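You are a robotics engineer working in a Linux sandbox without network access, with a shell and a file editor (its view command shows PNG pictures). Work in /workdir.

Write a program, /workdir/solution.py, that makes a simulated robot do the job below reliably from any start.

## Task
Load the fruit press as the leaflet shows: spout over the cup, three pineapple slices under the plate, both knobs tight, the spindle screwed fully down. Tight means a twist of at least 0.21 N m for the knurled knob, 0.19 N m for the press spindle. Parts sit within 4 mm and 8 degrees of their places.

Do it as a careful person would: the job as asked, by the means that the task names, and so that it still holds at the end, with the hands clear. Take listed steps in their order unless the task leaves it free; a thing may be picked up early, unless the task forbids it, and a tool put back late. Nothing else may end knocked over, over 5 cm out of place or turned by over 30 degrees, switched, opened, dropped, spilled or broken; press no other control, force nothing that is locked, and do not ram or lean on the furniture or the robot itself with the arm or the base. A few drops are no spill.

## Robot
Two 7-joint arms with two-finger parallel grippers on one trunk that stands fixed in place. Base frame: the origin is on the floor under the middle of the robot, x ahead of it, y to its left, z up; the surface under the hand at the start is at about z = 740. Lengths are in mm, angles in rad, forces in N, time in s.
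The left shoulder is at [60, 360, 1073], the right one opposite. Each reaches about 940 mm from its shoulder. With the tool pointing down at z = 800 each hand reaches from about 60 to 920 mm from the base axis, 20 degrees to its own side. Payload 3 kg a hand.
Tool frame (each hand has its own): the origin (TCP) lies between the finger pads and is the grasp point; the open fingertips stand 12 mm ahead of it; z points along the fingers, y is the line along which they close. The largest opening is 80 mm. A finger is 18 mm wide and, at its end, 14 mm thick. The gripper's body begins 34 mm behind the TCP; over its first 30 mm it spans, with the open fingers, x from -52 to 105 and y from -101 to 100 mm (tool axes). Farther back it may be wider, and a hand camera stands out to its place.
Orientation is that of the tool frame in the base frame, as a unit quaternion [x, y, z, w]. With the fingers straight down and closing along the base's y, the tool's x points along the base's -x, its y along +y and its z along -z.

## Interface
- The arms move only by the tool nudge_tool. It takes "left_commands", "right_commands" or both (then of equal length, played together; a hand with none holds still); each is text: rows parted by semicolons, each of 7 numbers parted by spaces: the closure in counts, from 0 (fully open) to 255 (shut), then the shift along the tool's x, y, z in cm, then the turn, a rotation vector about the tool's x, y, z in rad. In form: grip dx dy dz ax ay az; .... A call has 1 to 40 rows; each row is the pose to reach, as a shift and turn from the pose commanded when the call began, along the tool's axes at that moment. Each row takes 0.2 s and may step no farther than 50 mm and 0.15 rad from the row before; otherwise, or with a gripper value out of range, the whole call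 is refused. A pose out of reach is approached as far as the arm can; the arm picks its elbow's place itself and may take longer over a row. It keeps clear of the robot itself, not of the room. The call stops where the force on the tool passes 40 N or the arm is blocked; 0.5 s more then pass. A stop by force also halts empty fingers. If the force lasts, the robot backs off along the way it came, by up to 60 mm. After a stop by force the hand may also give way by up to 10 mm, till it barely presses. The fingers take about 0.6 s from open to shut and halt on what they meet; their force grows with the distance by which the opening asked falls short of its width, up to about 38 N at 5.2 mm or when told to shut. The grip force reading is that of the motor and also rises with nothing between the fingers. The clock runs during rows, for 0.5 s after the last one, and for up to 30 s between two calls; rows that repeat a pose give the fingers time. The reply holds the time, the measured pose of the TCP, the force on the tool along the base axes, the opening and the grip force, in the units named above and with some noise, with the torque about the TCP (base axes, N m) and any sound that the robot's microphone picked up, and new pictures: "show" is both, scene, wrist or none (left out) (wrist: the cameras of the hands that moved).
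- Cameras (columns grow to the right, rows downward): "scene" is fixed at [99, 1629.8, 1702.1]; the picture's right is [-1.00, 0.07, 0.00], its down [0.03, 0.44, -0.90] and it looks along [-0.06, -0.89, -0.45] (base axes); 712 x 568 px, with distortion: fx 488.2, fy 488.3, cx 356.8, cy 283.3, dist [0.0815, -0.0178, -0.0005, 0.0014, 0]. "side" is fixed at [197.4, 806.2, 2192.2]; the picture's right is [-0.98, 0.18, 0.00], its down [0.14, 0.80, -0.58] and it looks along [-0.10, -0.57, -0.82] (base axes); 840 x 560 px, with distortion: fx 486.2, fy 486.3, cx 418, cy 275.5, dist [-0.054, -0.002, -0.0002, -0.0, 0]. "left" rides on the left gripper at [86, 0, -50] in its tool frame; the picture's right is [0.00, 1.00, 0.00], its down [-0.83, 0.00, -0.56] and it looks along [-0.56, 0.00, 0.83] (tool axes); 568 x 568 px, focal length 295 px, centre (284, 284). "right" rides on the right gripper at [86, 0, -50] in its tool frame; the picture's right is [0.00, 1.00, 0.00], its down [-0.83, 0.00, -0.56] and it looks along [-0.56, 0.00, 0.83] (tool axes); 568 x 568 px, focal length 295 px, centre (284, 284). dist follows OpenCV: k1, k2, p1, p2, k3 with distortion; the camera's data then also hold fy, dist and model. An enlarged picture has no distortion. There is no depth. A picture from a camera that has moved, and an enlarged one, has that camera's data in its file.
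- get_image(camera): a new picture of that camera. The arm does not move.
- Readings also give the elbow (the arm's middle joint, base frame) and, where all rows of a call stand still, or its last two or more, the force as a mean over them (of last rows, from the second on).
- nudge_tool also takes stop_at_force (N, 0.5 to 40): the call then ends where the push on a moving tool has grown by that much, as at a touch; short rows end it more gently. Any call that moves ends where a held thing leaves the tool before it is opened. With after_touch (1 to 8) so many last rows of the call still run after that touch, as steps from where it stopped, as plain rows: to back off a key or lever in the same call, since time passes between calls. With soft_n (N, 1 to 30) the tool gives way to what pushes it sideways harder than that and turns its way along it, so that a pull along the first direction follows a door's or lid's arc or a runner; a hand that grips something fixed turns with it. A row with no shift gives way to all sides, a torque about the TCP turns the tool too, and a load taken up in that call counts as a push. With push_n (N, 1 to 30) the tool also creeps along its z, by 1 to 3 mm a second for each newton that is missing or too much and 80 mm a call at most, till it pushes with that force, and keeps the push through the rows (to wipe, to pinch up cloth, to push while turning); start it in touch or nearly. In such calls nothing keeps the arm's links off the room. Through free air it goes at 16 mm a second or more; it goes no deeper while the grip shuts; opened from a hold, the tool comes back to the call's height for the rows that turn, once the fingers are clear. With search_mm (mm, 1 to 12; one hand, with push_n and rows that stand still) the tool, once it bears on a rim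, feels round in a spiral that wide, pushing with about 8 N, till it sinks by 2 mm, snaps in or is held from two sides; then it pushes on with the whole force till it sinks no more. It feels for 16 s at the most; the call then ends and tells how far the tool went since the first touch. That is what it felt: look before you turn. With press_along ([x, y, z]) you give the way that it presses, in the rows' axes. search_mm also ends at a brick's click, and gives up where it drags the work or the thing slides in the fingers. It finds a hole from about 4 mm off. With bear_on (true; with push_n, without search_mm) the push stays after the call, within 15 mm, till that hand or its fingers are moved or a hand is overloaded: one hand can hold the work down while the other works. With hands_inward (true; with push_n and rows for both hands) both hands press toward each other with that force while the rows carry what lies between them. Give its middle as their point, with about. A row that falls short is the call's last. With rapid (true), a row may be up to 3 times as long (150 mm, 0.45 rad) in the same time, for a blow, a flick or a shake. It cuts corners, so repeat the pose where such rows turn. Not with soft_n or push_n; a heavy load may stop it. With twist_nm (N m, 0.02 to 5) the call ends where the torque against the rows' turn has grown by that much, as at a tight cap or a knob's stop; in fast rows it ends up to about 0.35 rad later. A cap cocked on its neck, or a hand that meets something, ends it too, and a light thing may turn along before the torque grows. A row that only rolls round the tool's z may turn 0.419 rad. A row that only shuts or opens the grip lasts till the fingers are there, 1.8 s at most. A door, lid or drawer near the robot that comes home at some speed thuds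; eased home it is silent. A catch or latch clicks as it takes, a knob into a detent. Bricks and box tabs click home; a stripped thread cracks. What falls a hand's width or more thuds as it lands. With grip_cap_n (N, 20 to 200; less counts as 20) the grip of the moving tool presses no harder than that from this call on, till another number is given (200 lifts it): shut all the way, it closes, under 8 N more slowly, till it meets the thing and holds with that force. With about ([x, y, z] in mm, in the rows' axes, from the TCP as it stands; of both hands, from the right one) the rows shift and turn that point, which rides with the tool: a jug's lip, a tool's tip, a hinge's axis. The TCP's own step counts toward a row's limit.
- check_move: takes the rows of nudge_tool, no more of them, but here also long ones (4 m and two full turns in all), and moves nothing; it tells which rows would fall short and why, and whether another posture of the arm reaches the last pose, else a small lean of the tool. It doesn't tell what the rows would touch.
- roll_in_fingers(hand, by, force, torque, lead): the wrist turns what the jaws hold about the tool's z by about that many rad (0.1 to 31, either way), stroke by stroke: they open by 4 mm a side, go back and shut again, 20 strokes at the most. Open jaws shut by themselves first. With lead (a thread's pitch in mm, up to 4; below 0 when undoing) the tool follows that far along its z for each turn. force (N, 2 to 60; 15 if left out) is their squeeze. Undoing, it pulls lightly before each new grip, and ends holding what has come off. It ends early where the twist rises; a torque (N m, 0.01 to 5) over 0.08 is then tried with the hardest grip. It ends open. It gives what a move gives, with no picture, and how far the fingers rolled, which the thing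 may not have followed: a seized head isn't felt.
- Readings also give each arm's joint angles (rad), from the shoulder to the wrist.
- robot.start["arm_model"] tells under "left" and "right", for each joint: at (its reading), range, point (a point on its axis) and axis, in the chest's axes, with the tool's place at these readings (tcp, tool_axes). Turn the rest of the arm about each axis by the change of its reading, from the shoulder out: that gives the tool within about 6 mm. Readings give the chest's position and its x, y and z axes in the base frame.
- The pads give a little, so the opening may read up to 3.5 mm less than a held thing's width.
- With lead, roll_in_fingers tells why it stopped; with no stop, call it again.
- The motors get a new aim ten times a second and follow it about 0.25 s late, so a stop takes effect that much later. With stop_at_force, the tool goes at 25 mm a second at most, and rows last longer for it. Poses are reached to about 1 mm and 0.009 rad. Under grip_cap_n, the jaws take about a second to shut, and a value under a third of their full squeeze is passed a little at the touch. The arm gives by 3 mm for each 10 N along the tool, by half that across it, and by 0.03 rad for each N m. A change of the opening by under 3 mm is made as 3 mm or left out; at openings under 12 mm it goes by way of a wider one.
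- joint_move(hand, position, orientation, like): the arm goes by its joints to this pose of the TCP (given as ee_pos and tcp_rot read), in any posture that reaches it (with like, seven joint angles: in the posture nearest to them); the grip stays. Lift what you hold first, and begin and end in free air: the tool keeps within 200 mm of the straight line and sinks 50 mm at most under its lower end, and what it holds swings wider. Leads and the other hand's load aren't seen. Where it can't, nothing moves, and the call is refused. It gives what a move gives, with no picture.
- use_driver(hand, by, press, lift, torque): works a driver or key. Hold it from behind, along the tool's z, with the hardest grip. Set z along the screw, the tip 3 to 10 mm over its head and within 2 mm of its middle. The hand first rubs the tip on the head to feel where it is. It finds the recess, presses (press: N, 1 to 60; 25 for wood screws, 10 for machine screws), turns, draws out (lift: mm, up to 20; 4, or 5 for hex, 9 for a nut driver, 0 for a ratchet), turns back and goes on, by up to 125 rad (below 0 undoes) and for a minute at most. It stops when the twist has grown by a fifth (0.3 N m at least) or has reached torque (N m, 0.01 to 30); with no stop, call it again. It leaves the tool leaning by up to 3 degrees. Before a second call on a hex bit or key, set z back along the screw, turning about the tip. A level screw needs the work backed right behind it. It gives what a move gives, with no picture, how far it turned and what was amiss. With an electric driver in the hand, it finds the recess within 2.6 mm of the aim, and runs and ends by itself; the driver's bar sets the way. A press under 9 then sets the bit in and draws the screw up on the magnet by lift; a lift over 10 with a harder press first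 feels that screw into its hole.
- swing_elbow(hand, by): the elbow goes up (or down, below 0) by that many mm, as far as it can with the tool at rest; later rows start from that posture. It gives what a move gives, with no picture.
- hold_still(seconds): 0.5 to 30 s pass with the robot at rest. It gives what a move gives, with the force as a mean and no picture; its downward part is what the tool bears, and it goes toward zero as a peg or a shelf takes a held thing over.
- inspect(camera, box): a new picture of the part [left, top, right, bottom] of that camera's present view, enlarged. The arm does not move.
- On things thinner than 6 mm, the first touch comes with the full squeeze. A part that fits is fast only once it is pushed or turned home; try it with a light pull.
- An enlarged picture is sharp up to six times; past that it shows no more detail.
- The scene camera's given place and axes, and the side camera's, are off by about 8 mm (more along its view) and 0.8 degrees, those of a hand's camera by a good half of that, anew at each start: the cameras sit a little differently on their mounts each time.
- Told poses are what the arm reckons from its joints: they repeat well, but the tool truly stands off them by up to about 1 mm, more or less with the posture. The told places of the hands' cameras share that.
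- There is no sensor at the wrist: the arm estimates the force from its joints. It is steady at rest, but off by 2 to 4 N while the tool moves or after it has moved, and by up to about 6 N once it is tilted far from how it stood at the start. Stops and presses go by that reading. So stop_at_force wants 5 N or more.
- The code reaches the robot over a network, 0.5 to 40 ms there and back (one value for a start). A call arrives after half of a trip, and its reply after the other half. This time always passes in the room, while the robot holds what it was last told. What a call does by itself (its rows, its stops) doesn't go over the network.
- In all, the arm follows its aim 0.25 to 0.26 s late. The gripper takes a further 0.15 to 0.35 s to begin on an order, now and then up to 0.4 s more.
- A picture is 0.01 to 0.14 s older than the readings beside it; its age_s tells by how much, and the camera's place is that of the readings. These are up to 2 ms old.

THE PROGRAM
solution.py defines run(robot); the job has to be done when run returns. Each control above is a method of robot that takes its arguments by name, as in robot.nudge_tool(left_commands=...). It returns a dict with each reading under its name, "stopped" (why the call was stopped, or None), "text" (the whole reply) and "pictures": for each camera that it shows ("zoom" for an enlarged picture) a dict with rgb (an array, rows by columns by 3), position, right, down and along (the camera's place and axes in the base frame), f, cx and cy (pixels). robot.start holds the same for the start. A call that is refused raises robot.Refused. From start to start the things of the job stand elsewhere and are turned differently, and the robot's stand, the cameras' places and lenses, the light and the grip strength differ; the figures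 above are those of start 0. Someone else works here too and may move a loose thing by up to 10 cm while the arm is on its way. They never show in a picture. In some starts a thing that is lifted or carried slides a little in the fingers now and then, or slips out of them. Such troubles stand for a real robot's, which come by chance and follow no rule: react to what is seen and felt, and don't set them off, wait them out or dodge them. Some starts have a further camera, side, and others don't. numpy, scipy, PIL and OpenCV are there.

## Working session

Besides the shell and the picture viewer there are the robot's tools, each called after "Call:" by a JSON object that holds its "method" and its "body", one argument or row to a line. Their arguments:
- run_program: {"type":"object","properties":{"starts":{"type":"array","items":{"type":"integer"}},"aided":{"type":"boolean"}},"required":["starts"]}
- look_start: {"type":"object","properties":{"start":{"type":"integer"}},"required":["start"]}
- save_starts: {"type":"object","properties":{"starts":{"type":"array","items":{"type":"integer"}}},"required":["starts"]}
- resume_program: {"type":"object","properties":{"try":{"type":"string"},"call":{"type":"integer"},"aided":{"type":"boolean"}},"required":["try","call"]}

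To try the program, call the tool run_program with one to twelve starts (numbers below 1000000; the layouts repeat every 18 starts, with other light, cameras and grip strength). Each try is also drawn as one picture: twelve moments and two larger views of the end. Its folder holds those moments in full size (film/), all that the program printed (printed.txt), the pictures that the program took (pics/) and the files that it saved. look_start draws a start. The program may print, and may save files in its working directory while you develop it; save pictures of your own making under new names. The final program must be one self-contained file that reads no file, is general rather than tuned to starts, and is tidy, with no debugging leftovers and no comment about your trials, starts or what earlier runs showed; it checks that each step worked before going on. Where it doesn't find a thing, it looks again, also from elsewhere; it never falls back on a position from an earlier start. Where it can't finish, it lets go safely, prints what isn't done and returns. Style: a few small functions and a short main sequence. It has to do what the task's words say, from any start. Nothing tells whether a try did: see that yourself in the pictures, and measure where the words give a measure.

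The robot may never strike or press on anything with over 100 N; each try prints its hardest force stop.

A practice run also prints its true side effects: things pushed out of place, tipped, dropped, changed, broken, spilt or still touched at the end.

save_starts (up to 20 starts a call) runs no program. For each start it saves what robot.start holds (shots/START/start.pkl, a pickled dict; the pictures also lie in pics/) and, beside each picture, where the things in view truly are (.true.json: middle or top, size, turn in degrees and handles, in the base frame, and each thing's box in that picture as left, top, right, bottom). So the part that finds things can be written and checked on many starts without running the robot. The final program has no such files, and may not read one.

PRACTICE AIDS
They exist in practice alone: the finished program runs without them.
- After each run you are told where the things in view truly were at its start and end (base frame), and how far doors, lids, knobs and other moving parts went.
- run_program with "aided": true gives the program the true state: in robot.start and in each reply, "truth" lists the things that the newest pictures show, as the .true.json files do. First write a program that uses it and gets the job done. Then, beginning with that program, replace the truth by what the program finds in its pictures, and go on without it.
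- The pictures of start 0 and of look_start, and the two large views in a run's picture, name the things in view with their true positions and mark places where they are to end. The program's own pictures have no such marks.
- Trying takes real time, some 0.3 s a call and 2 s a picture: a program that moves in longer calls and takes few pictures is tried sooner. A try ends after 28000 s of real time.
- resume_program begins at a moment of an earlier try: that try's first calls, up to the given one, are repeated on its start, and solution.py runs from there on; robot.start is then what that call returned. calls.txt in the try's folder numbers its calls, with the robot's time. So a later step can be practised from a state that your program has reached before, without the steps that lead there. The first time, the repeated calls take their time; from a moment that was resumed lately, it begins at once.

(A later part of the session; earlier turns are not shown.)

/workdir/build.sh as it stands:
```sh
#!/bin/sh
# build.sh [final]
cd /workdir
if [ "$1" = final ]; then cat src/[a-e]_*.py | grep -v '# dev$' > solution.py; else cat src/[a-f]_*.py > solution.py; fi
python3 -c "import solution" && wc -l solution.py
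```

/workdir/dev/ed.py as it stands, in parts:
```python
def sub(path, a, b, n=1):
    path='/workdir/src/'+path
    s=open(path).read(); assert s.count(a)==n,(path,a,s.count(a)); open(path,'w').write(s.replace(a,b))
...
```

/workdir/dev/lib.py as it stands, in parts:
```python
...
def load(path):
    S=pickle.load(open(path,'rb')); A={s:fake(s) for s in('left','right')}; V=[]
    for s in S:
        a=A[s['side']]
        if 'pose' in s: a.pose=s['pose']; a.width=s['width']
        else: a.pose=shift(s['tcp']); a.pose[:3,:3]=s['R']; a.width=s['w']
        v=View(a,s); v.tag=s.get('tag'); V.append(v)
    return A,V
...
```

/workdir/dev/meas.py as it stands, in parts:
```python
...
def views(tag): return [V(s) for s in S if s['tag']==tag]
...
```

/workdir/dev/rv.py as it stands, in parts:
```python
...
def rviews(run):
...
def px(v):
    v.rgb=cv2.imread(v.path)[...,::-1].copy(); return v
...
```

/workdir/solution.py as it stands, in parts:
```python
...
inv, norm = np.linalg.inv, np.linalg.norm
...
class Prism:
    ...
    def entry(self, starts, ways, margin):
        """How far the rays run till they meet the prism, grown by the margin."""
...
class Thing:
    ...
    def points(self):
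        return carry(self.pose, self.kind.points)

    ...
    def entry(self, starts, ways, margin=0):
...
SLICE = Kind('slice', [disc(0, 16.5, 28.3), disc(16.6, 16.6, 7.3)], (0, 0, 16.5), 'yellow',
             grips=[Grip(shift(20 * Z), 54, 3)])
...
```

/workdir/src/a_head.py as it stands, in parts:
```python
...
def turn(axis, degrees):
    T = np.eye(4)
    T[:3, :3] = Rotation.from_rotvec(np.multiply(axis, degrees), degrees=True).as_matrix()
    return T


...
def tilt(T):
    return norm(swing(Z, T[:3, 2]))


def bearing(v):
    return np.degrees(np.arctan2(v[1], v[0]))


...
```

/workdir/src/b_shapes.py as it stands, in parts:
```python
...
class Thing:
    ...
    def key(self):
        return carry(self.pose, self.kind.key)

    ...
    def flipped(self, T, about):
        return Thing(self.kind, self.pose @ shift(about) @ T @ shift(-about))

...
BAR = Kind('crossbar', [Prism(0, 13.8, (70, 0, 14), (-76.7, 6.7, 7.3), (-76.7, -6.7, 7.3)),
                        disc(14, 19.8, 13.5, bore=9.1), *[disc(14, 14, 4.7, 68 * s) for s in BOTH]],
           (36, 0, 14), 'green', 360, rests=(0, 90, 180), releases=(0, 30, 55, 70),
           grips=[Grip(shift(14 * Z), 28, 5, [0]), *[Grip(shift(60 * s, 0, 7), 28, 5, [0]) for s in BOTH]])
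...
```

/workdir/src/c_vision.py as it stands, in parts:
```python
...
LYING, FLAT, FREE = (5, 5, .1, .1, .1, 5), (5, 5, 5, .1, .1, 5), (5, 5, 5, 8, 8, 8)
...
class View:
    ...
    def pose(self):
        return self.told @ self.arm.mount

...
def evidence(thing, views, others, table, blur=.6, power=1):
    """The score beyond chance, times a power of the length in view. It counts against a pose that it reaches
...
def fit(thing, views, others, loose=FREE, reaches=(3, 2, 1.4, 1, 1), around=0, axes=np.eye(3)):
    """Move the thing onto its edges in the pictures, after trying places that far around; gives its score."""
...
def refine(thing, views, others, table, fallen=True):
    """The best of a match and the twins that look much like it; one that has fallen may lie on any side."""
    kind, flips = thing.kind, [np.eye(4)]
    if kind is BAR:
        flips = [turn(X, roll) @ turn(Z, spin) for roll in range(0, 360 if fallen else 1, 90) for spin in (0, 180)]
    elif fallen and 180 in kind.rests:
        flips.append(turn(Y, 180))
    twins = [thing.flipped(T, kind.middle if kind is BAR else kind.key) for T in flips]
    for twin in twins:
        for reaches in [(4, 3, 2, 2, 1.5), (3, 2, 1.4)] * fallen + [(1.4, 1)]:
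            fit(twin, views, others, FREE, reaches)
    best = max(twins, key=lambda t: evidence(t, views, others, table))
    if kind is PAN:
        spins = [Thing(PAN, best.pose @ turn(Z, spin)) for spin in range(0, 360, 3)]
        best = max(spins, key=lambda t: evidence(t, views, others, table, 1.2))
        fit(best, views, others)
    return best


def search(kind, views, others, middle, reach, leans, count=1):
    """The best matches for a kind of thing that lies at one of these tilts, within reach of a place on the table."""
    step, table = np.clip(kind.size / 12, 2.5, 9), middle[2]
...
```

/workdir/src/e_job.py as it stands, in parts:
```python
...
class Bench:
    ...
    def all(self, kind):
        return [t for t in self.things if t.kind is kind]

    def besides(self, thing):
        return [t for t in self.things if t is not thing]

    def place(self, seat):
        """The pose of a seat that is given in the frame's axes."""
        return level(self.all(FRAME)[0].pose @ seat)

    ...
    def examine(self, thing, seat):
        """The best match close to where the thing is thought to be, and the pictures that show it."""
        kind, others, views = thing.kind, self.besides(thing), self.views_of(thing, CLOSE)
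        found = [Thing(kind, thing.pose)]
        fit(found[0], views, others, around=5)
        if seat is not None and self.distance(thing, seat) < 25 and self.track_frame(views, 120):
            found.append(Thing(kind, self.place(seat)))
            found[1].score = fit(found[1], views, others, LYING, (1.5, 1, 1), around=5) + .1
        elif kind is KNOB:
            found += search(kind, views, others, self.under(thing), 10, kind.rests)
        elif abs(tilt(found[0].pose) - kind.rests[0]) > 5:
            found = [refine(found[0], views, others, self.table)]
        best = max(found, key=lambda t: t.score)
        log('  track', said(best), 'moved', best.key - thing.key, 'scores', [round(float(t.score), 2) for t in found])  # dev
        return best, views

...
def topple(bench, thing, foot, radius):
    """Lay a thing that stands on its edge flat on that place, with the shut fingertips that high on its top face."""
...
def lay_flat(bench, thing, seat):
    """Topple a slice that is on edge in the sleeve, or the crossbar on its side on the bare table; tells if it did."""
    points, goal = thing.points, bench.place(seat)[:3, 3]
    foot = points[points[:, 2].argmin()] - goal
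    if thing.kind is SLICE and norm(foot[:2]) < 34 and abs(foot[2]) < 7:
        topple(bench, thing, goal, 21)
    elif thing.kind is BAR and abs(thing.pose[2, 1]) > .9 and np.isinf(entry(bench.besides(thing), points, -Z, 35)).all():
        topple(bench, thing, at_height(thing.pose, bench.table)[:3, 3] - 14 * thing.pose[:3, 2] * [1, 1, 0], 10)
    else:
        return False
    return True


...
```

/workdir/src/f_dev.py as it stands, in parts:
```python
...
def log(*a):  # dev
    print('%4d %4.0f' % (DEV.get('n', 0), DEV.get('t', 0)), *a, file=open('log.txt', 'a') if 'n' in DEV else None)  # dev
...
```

View /workdir/runs/031_start112/film.png

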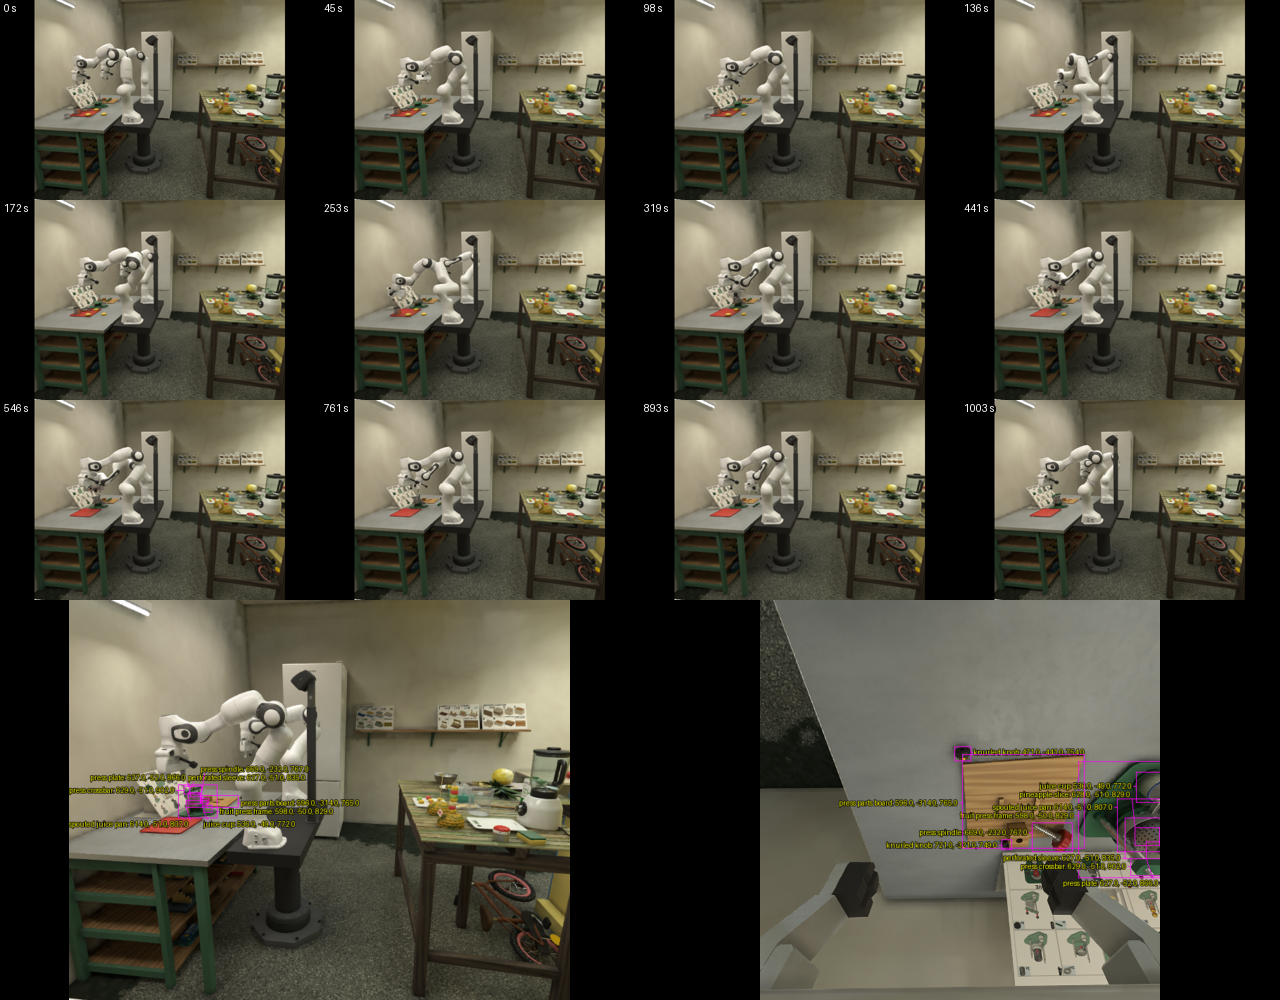

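```bash
cd /workdir && cat > /tmp/c.py <<'EOF'
import pickle,glob,contextlib
for r in sorted(glob.glob('runs/029_*'))+['runs/031_start112']:
    V=[];f=open(r+'/views.pkl','rb')
    with contextlib.suppress(EOFError):
        while True: V.append(pickle.load(f))
    def g(name,rev):
        for v in (V[::-1] if rev else V):
            for t in v['truth']:
                if name in t['name']: return t
    print(r,[(n,g(n,0).get('yaw',g(n,0).get('turn')),g(n,1).get('yaw')) for n in ('frame','crossbar')])
print(g('crossbar',1))
EOF
python3 /tmp/c.py; ls start0/pics pics | head -60
```

```text
runs/029_start108 [('frame', 1.0, 1.0), ('crossbar', -97.0, 1.0)]
runs/029_start109 [('frame', -90.0, -90.0), ('crossbar', -93.0, -90.0)]
runs/029_start110 [('frame', -92.0, -92.0), ('crossbar', -82.0, -90.0)]
runs/029_start111 [('frame', -89.0, -90.0), ('crossbar', -89.0, -90.0)]
runs/029_start112 [('frame', -91.0, -91.0), ('crossbar', -86.0, -91.0)]
runs/029_start113 [('frame', -93.0, -93.0), ('crossbar', -89.0, -93.0)]
runs/029_start114 [('frame', 174.0, 174.0), ('crossbar', -90.0, 174.0)]
runs/029_start115 [('frame', 90.0, 90.0), ('crossbar', -93.0, 90.0)]
runs/031_start112 [('frame', -91.0, -91.0), ('crossbar', -94.0, 88.0)]
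{'name': 'press crossbar', 'centre': [629.0, -51.0, 902.0], 'size': [168.0, 28.0, 20.0], 'yaw': 88.0, 'tilt': 0, 'foot_top_z': [892.0, 912.0]}
pics:
a.png
b.png
c.png
d.png
o.png
o1.png
o2.png
oa.png
ob.png
of.png
ov0.png
ov1.png
s0.png
t.png

start0/pics:
000_left.json
000_left.png
000_right.json
000_right.png
000_scene.json
000_scene.png
000_side.json
000_side.png
```

```bash
cd /workdir && ls runs/031_start112/pics | tail -30; python3 - <<'EOF'
import cv2,glob,numpy as np
f=sorted(glob.glob('runs/031_start112/pics/*.png'))
print(len(f))
ims=[cv2.imread(x) for x in f if 'scene' not in x and 'side' not in x]
sel=[ims[-1],ims[-2],ims[3],ims[5]]
cv2.imwrite('pics/o.png',np.vstack([np.hstack(sel[:2]),np.hstack(sel[2:])]))
EOF
```

```text
757_right.json
757_right.png
761_right.json
761_right.png
766_left.json
766_left.png
768_left.json
768_left.png
773_left.json
773_left.png
777_left.json
777_left.png
787_left.json
787_left.png
790_left.json
790_left.png
795_right.json
795_right.png
797_right.json
797_right.png
802_right.json
802_right.png
806_right.json
806_right.png
808_right.json
808_right.png
818_right.json
818_right.png
821_right.json
821_right.png
18
```

View /workdir/pics/o.png

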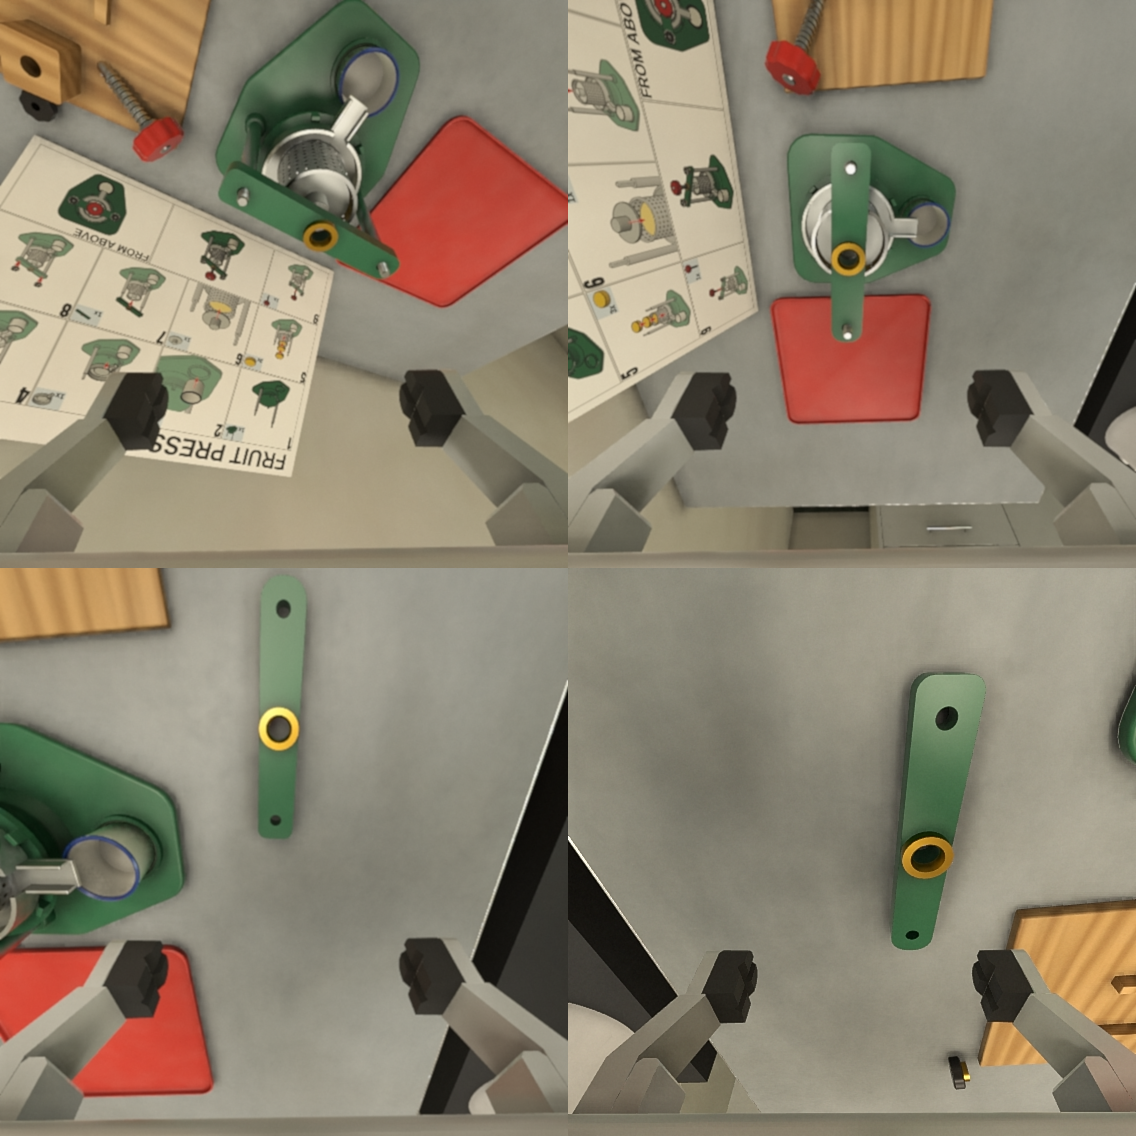

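```bash
cd /workdir && ./build.sh && cat dev/rb.py dev/rv.py dev/ed.py dev/t25.py
```

```text
1552 solution.py
from rv import *
class R:
    class Refused(Exception): pass
    def __init__(s,st): s.start=pickle.load(open(f'/workdir/shots/{st%18}/start.pkl','rb'))
def rebuild(run,n):
    V=rviews(run); st=int(run.split('start')[1]); b=Bench(R(st)); p=f'/workdir/runs/{run}/cal.pkl'
    if not os.path.exists(p):
        S=[px(v) for v in V if not v.d['things']]; A={s:fake(s) for s in('left','right')}
        for v in S: v.arm=A[v.d['side']]
        pts=calibrate(S); pickle.dump((pts,bare_spots(S,np.array([560,-50,740.]))),open(p,'wb'))
    pts,b.spots=pickle.load(open(p,'rb')); v=[v for v in V if v.n<=n][-1]
    b.things=leaflet(pts,740)+v.things; b.table=v.d['table']; b.reaches=lambda *a:True
    return b,V
def why(b,arm,T,width):
    out=[]
    for kind,pose,margin in [(hand(round(width)),T,b.room/5),(BODY,T,b.room/2),(WRIST,shift(arm.wrist(T)),b.room)]:
        own=carry(pose,kind.points); best=(b.table+margin-own[:,2].min(),'table')
        for t in b.things:
            g=min(t.entry(own+1000*Z,-Z,margin).min(),Thing(kind,pose).entry(carry(t.pose,t.kind.points)-1000*Z,Z,margin).min())
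            best=max(best,(1000-g,t.kind.name))
        if best[0]>0: out.append('%s/%s %.1f'%(kind.name[:4],best[1][:6],best[0]))
    return out
from lib import *
def rviews(run):
    out=[]; f=open(f'/workdir/runs/{run}/views.pkl','rb')
    while True:
        try: d=pickle.load(f)
        except EOFError: break
        v=View.__new__(View); v.arm=fake(d['side']); v.arm.mount=d['mount']; v.f,v.centre,v.told,v.tool,v.width,v.cache=d['f'],d['centre'],d['told'],d['pose'],d['width'],{}
        v.held={}; v.n=d['n']; v.d=d; v.path=f"/workdir/runs/{run}/pics/{d['n']:03d}_{d['side']}.png"
        v.things=[Thing(KINDS[n],p) for n,p in d['things'] if n in KINDS]
        v.load=None
        if d['load'] is not None: n,p=d['things'][d['load']]; v.load=[t for t in v.things if t.pose is p][0]
        out.append(v)
    ps=sorted((p for p in glob.glob(f'/workdir/runs/{run}/pics/*.png') if '/000_' not in p),key=lambda p:int(os.path.basename(p).split('_')[0]))
    for v,p in zip(out,ps): v.path=p; assert v.d['side'] in p
    return out
def px(v):
    v.rgb=cv2.imread(v.path)[...,::-1].copy(); return v
def grid_im(ims,cols,path='/workdir/pics/o.png'):
    while len(ims)%cols: ims.append(ims[0]*0)
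    cv2.imwrite(path,np.vstack([np.hstack(ims[i:i+cols]) for i in range(0,len(ims),cols)])[...,::-1])
if __name__=='__main__':
    V={v.n:v for v in rviews(sys.argv[1])}; ims=[]
    for n in sys.argv[2:]:
        v=px(V[max(k for k in V if k<=int(n))]); im=overlay(v,v.things,dot=8); cv2.putText(im,str(v.n),(5,20),0,.7,(255,255,0),2); ims.append(im)
    grid_im(ims,min(len(ims),3))
def sub(path, a, b, n=1):
    path='/workdir/src/'+path
    s=open(path).read(); assert s.count(a)==n,(path,a,s.count(a)); open(path,'w').write(s.replace(a,b))
def between(path, a, z, b):
    path='/workdir/src/'+path
    s=open(path).read(); assert s.count(a)==1,(path,a,s.count(a)); i=s.index(a); j=s.index(z,i) if z else len(s); open(path,'w').write(s[:i]+b+s[j:])
from rb import *
import lib
for run in sys.argv[1:]:
    V=rviews(run); S=[px(v) for v in V if not v.d['things']]; v0=[v for v in V if v.d['things']][0]
    for v in S: v.arm.mount=[w for w in V if w.d['things'] and w.d['side']==v.d['side']][0].d['mount']
    b,_=rebuild(run,v0.n); things=b.things[:len(b.things)-len(v0.things)]; table=740.; DEV['truth']=truth(int(run.split('start')[1])); t0=time.time(); out=[]
    for kind,count in STOCK:
        found=search(kind,S,things,MIDDLE+table*Z,EXTENT,kind.rests[:{KNOB:4,SPINDLE:3,PLATE:2}.get(kind,1)],count)
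        for t in found:
            t.settle()
            if kind is FRAME: table=t.pose[2,3]
            if kind in(TRAY,BOARD): t.pose=at_height(t.pose,table); fit(t,S,things,LYING,around=8)
            o=min([o for o in v0.things if o.kind is kind],key=lambda o:norm(o.key-t.key))
            if norm(o.key-t.key)>4 or (angle(o,t)>8 and kind is not TRAY) or t.score<kind.least+.05: out.append(said(t)+' OLD '+said(o)+' ang %.0f'%angle(o,t))
        if len(found)<count: out.append('missing '+kind.name)
        things+=found
    print(run,'%.0fs'%(time.time()-t0),*out,sep='\n    ' if out else ' ',flush=True)
```

```bash
cd /workdir/dev && cat > t29.py <<'EOF'
from rb import *
import re
for run in sys.argv[1:]:
    V=rviews(run)
    for line in open(f'/workdir/runs/{run}/log.txt'):
        if 'track crossbar' not in line: continue
        n=int(line.split()[0]); vs=[px(v) for v in V if v.n<=n][-2:]; nxt=[v for v in V if v.n>n]
        if not nxt: continue
        things=nxt[0].things; bar=[t for t in things if t.kind is BAR][0]; others=[t for t in things if t is not bar]
        if nxt[0].load is bar: continue
        tr=[t for v in vs for t in v.d['truth'] if 'crossbar' in t['name']]
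        res=[]
        for spin in (0,180):
            t=bar.flipped(turn(Z,spin),BAR.middle); fit(t,vs,others,FREE,(1.4,1)); res.append((t.score,evidence(t,vs,others,740)))
        if res[0][0]<.4: continue
        d=(bearing(bar.pose[:3,0])-tr[-1]['yaw']+180)%360-180 if tr else 999
        print(run,n,'tilt %.0f z %.0f dyaw %.0f'%(tilt(bar.pose),bar.key[2],d),'same %.3f %.0f  flipped %.3f %.0f'%(*res[0],*res[1]),flush=True)
EOF
OMP_NUM_THREADS=1 python3 t29.py 031_start112 029_start108 029_start109 029_start110 029_start111 029_start112 029_start113 029_start114 029_start115 026_start100 026_start101 026_start102 026_start103 026_start104 026_start105 026_start107
```

```text
Traceback (most recent call last):
  File "/workdir/dev/t29.py", line 4, in <module>
    V=rviews(run)
  File "/workdir/dev/rv.py", line 14, in rviews
    for v,p in zip(out,ps): v.path=p; assert v.d['side'] in p
                                             ^^^^^^^^^^^^^^^^
AssertionError
```

```bash
cd /workdir/dev && sed -i 's|    for v,p in zip(out,ps): v.path=p|    ps=ps[len(ps)-len(out):] if len(ps)>len(out) else ps\n    for v,p in zip(out,ps): v.path=p|' rv.py && OMP_NUM_THREADS=1 python3 t29.py 031_start112 029_start108 029_start109 029_start110 029_start111 029_start112 029_start113 029_start114 029_start115 026_start100 026_start101 026_start102 026_start103 026_start104 026_start105 026_start107
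```

```text
031_start112 19 tilt 0 z 755 dyaw -180 same 0.857 876  flipped 0.882 814
031_start112 47 tilt 0 z 755 dyaw 180 same 0.847 837  flipped 0.890 916
029_start108 423 tilt 0 z 774 dyaw 0 same 0.823 685  flipped 0.797 758
029_start108 455 tilt 0 z 906 dyaw 0 same 0.787 782  flipped 0.730 611
029_start109 380 tilt 0 z 775 dyaw 0 same 0.828 747  flipped 0.790 773
029_start109 422 tilt 0 z 907 dyaw -0 same 0.791 680  flipped 0.725 651
029_start110 347 tilt 0 z 774 dyaw -0 same 0.852 727  flipped 0.820 756
029_start110 377 tilt 1 z 773 dyaw 180 same 0.844 880  flipped 0.858 842
029_start110 385 tilt 0 z 774 dyaw 180 same 0.825 818  flipped 0.871 795
029_start110 563 tilt 1 z 755 dyaw 180 same 0.849 934  flipped 0.859 805
029_start110 570 tilt 0 z 754 dyaw -180 same 0.861 859  flipped 0.878 771
029_start110 595 tilt 0 z 754 dyaw 180 same 0.860 859  flipped 0.869 759
029_start110 609 tilt 0 z 755 dyaw 179 same 0.868 964  flipped 0.889 861
029_start110 617 tilt 0 z 753 dyaw 180 same 0.840 850  flipped 0.884 813
029_start110 643 tilt 0 z 754 dyaw -180 same 0.855 848  flipped 0.875 764
029_start110 669 tilt 0 z 754 dyaw 180 same 0.856 852  flipped 0.872 762
029_start110 695 tilt 0 z 754 dyaw 180 same 0.853 845  flipped 0.872 762
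029_start110 720 tilt 0 z 754 dyaw 180 same 0.855 849  flipped 0.869 760
029_start110 747 tilt 0 z 754 dyaw 180 same 0.857 851  flipped 0.870 760
029_start111 392 tilt 0 z 774 dyaw 0 same 0.863 849  flipped 0.819 809
029_start111 419 tilt 1 z 774 dyaw 0 same 0.814 788  flipped 0.792 785
029_start111 425 tilt 0 z 774 dyaw 0 same 0.856 836  flipped 0.819 812
029_start111 484 tilt 0 z 907 dyaw -1 same 0.765 568  flipped 0.708 565
029_start112 354 tilt 0 z 774 dyaw -0 same 0.865 851  flipped 0.831 830
029_start112 385 tilt 91 z 764 dyaw 0 same 0.751 534  flipped 0.748 521
029_start112 391 tilt 90 z 763 dyaw -180 same 0.712 427  flipped 0.729 397
029_start112 523 tilt 89 z 754 dyaw -180 same 0.804 727  flipped 0.807 675
029_start112 529 tilt 89 z 754 dyaw -180 same 0.831 763  flipped 0.832 680
029_start112 685 tilt 90 z 754 dyaw -180 same 0.793 696  flipped 0.811 646
029_start112 691 tilt 89 z 754 dyaw -180 same 0.828 759  flipped 0.830 676
029_start112 834 tilt 90 z 753 dyaw -180 same 0.806 714  flipped 0.816 651
029_start112 840 tilt 89 z 755 dyaw -180 same 0.830 762  flipped 0.829 676
029_start112 996 tilt 90 z 753 dyaw 180 same 0.801 708  flipped 0.813 649
029_start112 1002 tilt 89 z 755 dyaw 180 same 0.831 764  flipped 0.830 676
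029_start112 1151 tilt 1 z 756 dyaw 0 same 0.866 915  flipped 0.839 908
029_start112 1159 tilt 0 z 755 dyaw 0 same 0.906 1085  flipped 0.834 778
029_start112 1206 tilt 0 z 907 dyaw -1 same 0.800 632  flipped 0.744 619
029_start113 345 tilt 0 z 775 dyaw -1 same 0.810 800  flipped 0.742 662
029_start113 357 tilt 0 z 776 dyaw -1 same 0.801 785  flipped 0.743 665
029_start113 462 tilt 0 z 907 dyaw -0 same 0.747 559  flipped 0.693 541
029_start114 341 tilt 0 z 775 dyaw -0 same 0.821 739  flipped 0.777 730
029_start114 370 tilt 0 z 907 dyaw -0 same 0.745 580  flipped 0.706 600
029_start115 384 tilt 0 z 774 dyaw -0 same 0.839 699  flipped 0.800 721
029_start115 413 tilt 0 z 906 dyaw 0 same 0.789 764  flipped 0.717 539
026_start100 340 tilt 0 z 775 dyaw -0 same 0.834 699  flipped 0.799 724
026_start100 369 tilt 0 z 906 dyaw -0 same 0.768 618  flipped 0.724 634
026_start101 347 tilt 0 z 775 dyaw -0 same 0.841 772  flipped 0.789 751
026_start101 376 tilt 0 z 906 dyaw -0 same 0.792 735  flipped 0.731 631
026_start102 343 tilt 0 z 775 dyaw -0 same 0.847 716  flipped 0.819 756
026_start102 373 tilt 0 z 906 dyaw -0 same 0.699 497  flipped 0.655 485
026_start103 334 tilt 0 z 774 dyaw -0 same 0.854 818  flipped 0.811 773
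026_start103 363 tilt 0 z 907 dyaw -0 same 0.777 639  flipped 0.730 653
026_start104 345 tilt 0 z 774 dyaw 0 same 0.832 695  flipped 0.788 703
026_start104 372 tilt 175 z 761 dyaw -180 same 0.830 548  flipped 0.847 555
026_start104 378 tilt 175 z 754 dyaw -0 same 0.839 557  flipped 0.779 487
026_start104 436 tilt 0 z 754 dyaw -0 same 0.885 1038  flipped 0.834 816
026_start104 444 tilt 0 z 754 dyaw -0 same 0.895 1068  flipped 0.819 759
026_start104 509 tilt 0 z 907 dyaw -0 same 0.717 544  flipped 0.678 561
026_start105 583 tilt 0 z 773 dyaw -0 same 0.857 721  flipped 0.826 762
026_start105 613 tilt 0 z 906 dyaw -0 same 0.751 595  flipped 0.703 606
026_start107 376 tilt 0 z 775 dyaw 0 same 0.853 795  flipped 0.806 781
026_start107 405 tilt 0 z 906 dyaw 0 same 0.757 592  flipped 0.716 624
```

```bash
cd /workdir/dev && python3 - <<'EOF'
from ed import *
sub('c_vision.py', """        flips = [turn(X, roll) @ turn(Z, spin) for roll in range(0, 360 if fallen else 1, 90) for spin in (0, 180)]
""", """        flips = [turn(X, roll) for roll in range(0, 360 if fallen else 1, 90)]
""")
sub('c_vision.py', """        fit(best, views, others)
    return best
""", """        fit(best, views, others)
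    if kind is BAR:                             # one end is rounder than the other
        ends = [best.flipped(turn(Z, spin), kind.middle) for spin in (0, 180)]
        best = max(ends, key=lambda t: fit(t, views, others, FREE, (1.4, 1)))
    return best
""")
sub('e_job.py', """        elif abs(tilt(found[0].pose) - kind.rests[0]) > 5:
            found = [refine(found[0], views, others, self.table)]
""", """        elif (fallen := abs(tilt(found[0].pose) - kind.rests[0]) > 5) or kind is BAR:
            found = [refine(found[0], views, others, self.table, fallen)]
""")
sub('e_job.py', """    points, goal = thing.points, bench.place(seat)[:3, 3]
    foot = points[points[:, 2].argmin()] - goal
    if thing.kind is SLICE and norm(foot[:2]) < 34 and abs(foot[2]) < 7:
        topple(bench, thing, goal, 21)
    elif thing.kind is BAR and abs(thing.pose[2, 1]) > .9 and np.isinf(entry(bench.besides(thing), points, -Z, 35)).all():
""", """    points, goal = thing.points, bench.place(seat)[:3, 3]
    foot, alone = points[points[:, 2].argmin()] - goal, np.isinf(entry(bench.besides(thing), points, -Z, 35)).all()
    if thing.kind is SLICE and norm(foot[:2]) < 34 and abs(foot[2]) < 7:
        topple(bench, thing, goal, 21)
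    elif thing.kind is BAR and abs(thing.pose[2, 1]) > .9 and alone:
""")
EOF
cd .. && ./build.sh && awk 'length>120 && !/# dev$/' solution.py | wc -l
cd dev; cat lib.py | head -30; (OMP_NUM_THREADS=1 python3 t25.py 029_start108 029_start109 029_start110 029_start111 029_start112 029_start113 > /tmp/a.txt 2>&1 &  OMP_NUM_THREADS=1 python3 t25.py 029_start114 029_start115 026_start100 026_start101 026_start102 026_start103 > /tmp/b.txt 2>&1; wait; cat /tmp/a.txt /tmp/b.txt)
```

```text
1555 solution.py
0
import sys,pickle,json,glob,time,os,types
sys.path.insert(0,'/workdir/dev')
from sheet import sheet
for f in sorted(glob.glob('/workdir/src/[a-f]_*.py')): exec(compile(open(f).read(),f,'exec'))
np.set_printoptions(precision=1,suppress=True,linewidth=170)
class fake:
    def __init__(s,side): s.side=side; s.mount=np.eye(4); s.load=None
def load(path):
    S=pickle.load(open(path,'rb')); A={s:fake(s) for s in('left','right')}; V=[]
    for s in S:
        a=A[s['side']]
        if 'pose' in s: a.pose=s['pose']; a.width=s['width']
        else: a.pose=shift(s['tcp']); a.pose[:3,:3]=s['R']; a.width=s['w']
        v=View(a,s); v.tag=s.get('tag'); V.append(v)
    return A,V
def truth(n): 
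    T={}
    for f in glob.glob(f'/workdir/shots/{n%18}/pics/*.true.json')+glob.glob(f'/workdir/shots/{n%18+18}/pics/*.true.json'):
        for t in json.load(open(f))['things']: T[(t['name'],*t['centre'])]=t
    return list(T.values())
def overlay(v,things,others=None,crop=None,k=1,handline=False,dot=14):
    im=cv2.resize(v.rgb,None,fx=k,fy=k,interpolation=cv2.INTER_CUBIC) if k!=1 else v.rgb.copy()
    for t in things:
        P,N,_=v.edges(t,[o for o in (others if others is not None else things) if o is not t])
        for p in (v.pixels(P)+.5)*k-.5: cv2.circle(im,tuple(map(int,(p*16).round())),dot,(255,0,255) if t.kind.colour!='red' else (0,255,255),-1,cv2.LINE_AA,4)
    if handline:
        for p in (v.pixels(carry(v.tool,hand(v.width).points))+.5)*k-.5:
            if abs(p).max()<3000: cv2.circle(im,tuple(map(int,(p*16).round())),12,(0,255,0),-1,cv2.LINE_AA,4)
    if crop is not None:
        c=(v.pixels(crop[0])*k).astype(int); r=int(crop[1]*v.scale(crop[0])*k)
Still running in the background as job /tmp/bash_jobs.1000/d0e57db93b7e (pid 402).
```

```bash
cat /tmp/a.txt /tmp/b.txt | cut -c1-220
```

```text
029_start108 97s
029_start109 107s
029_start110
    97s
    spindle 0.28 [ 784.2 -388.3  767.2] t77.9 [err [71.4 -0.  -1.9] t80] OLD spindle 0.00 [ 784.2 -388.3  767.2] t77.9 [err [71.4 -0.  -1.9] t80] ang 0
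029_start111 94s
029_start112 98s
029_start113 97s
029_start114 96s
029_start115 107s
026_start100 91s
026_start101 98s
026_start102 95s
026_start103 100s
```

```bash
cd /workdir && ./build.sh && cp solution.py dev/sol_032.py
```

```text
1555 solution.py
```

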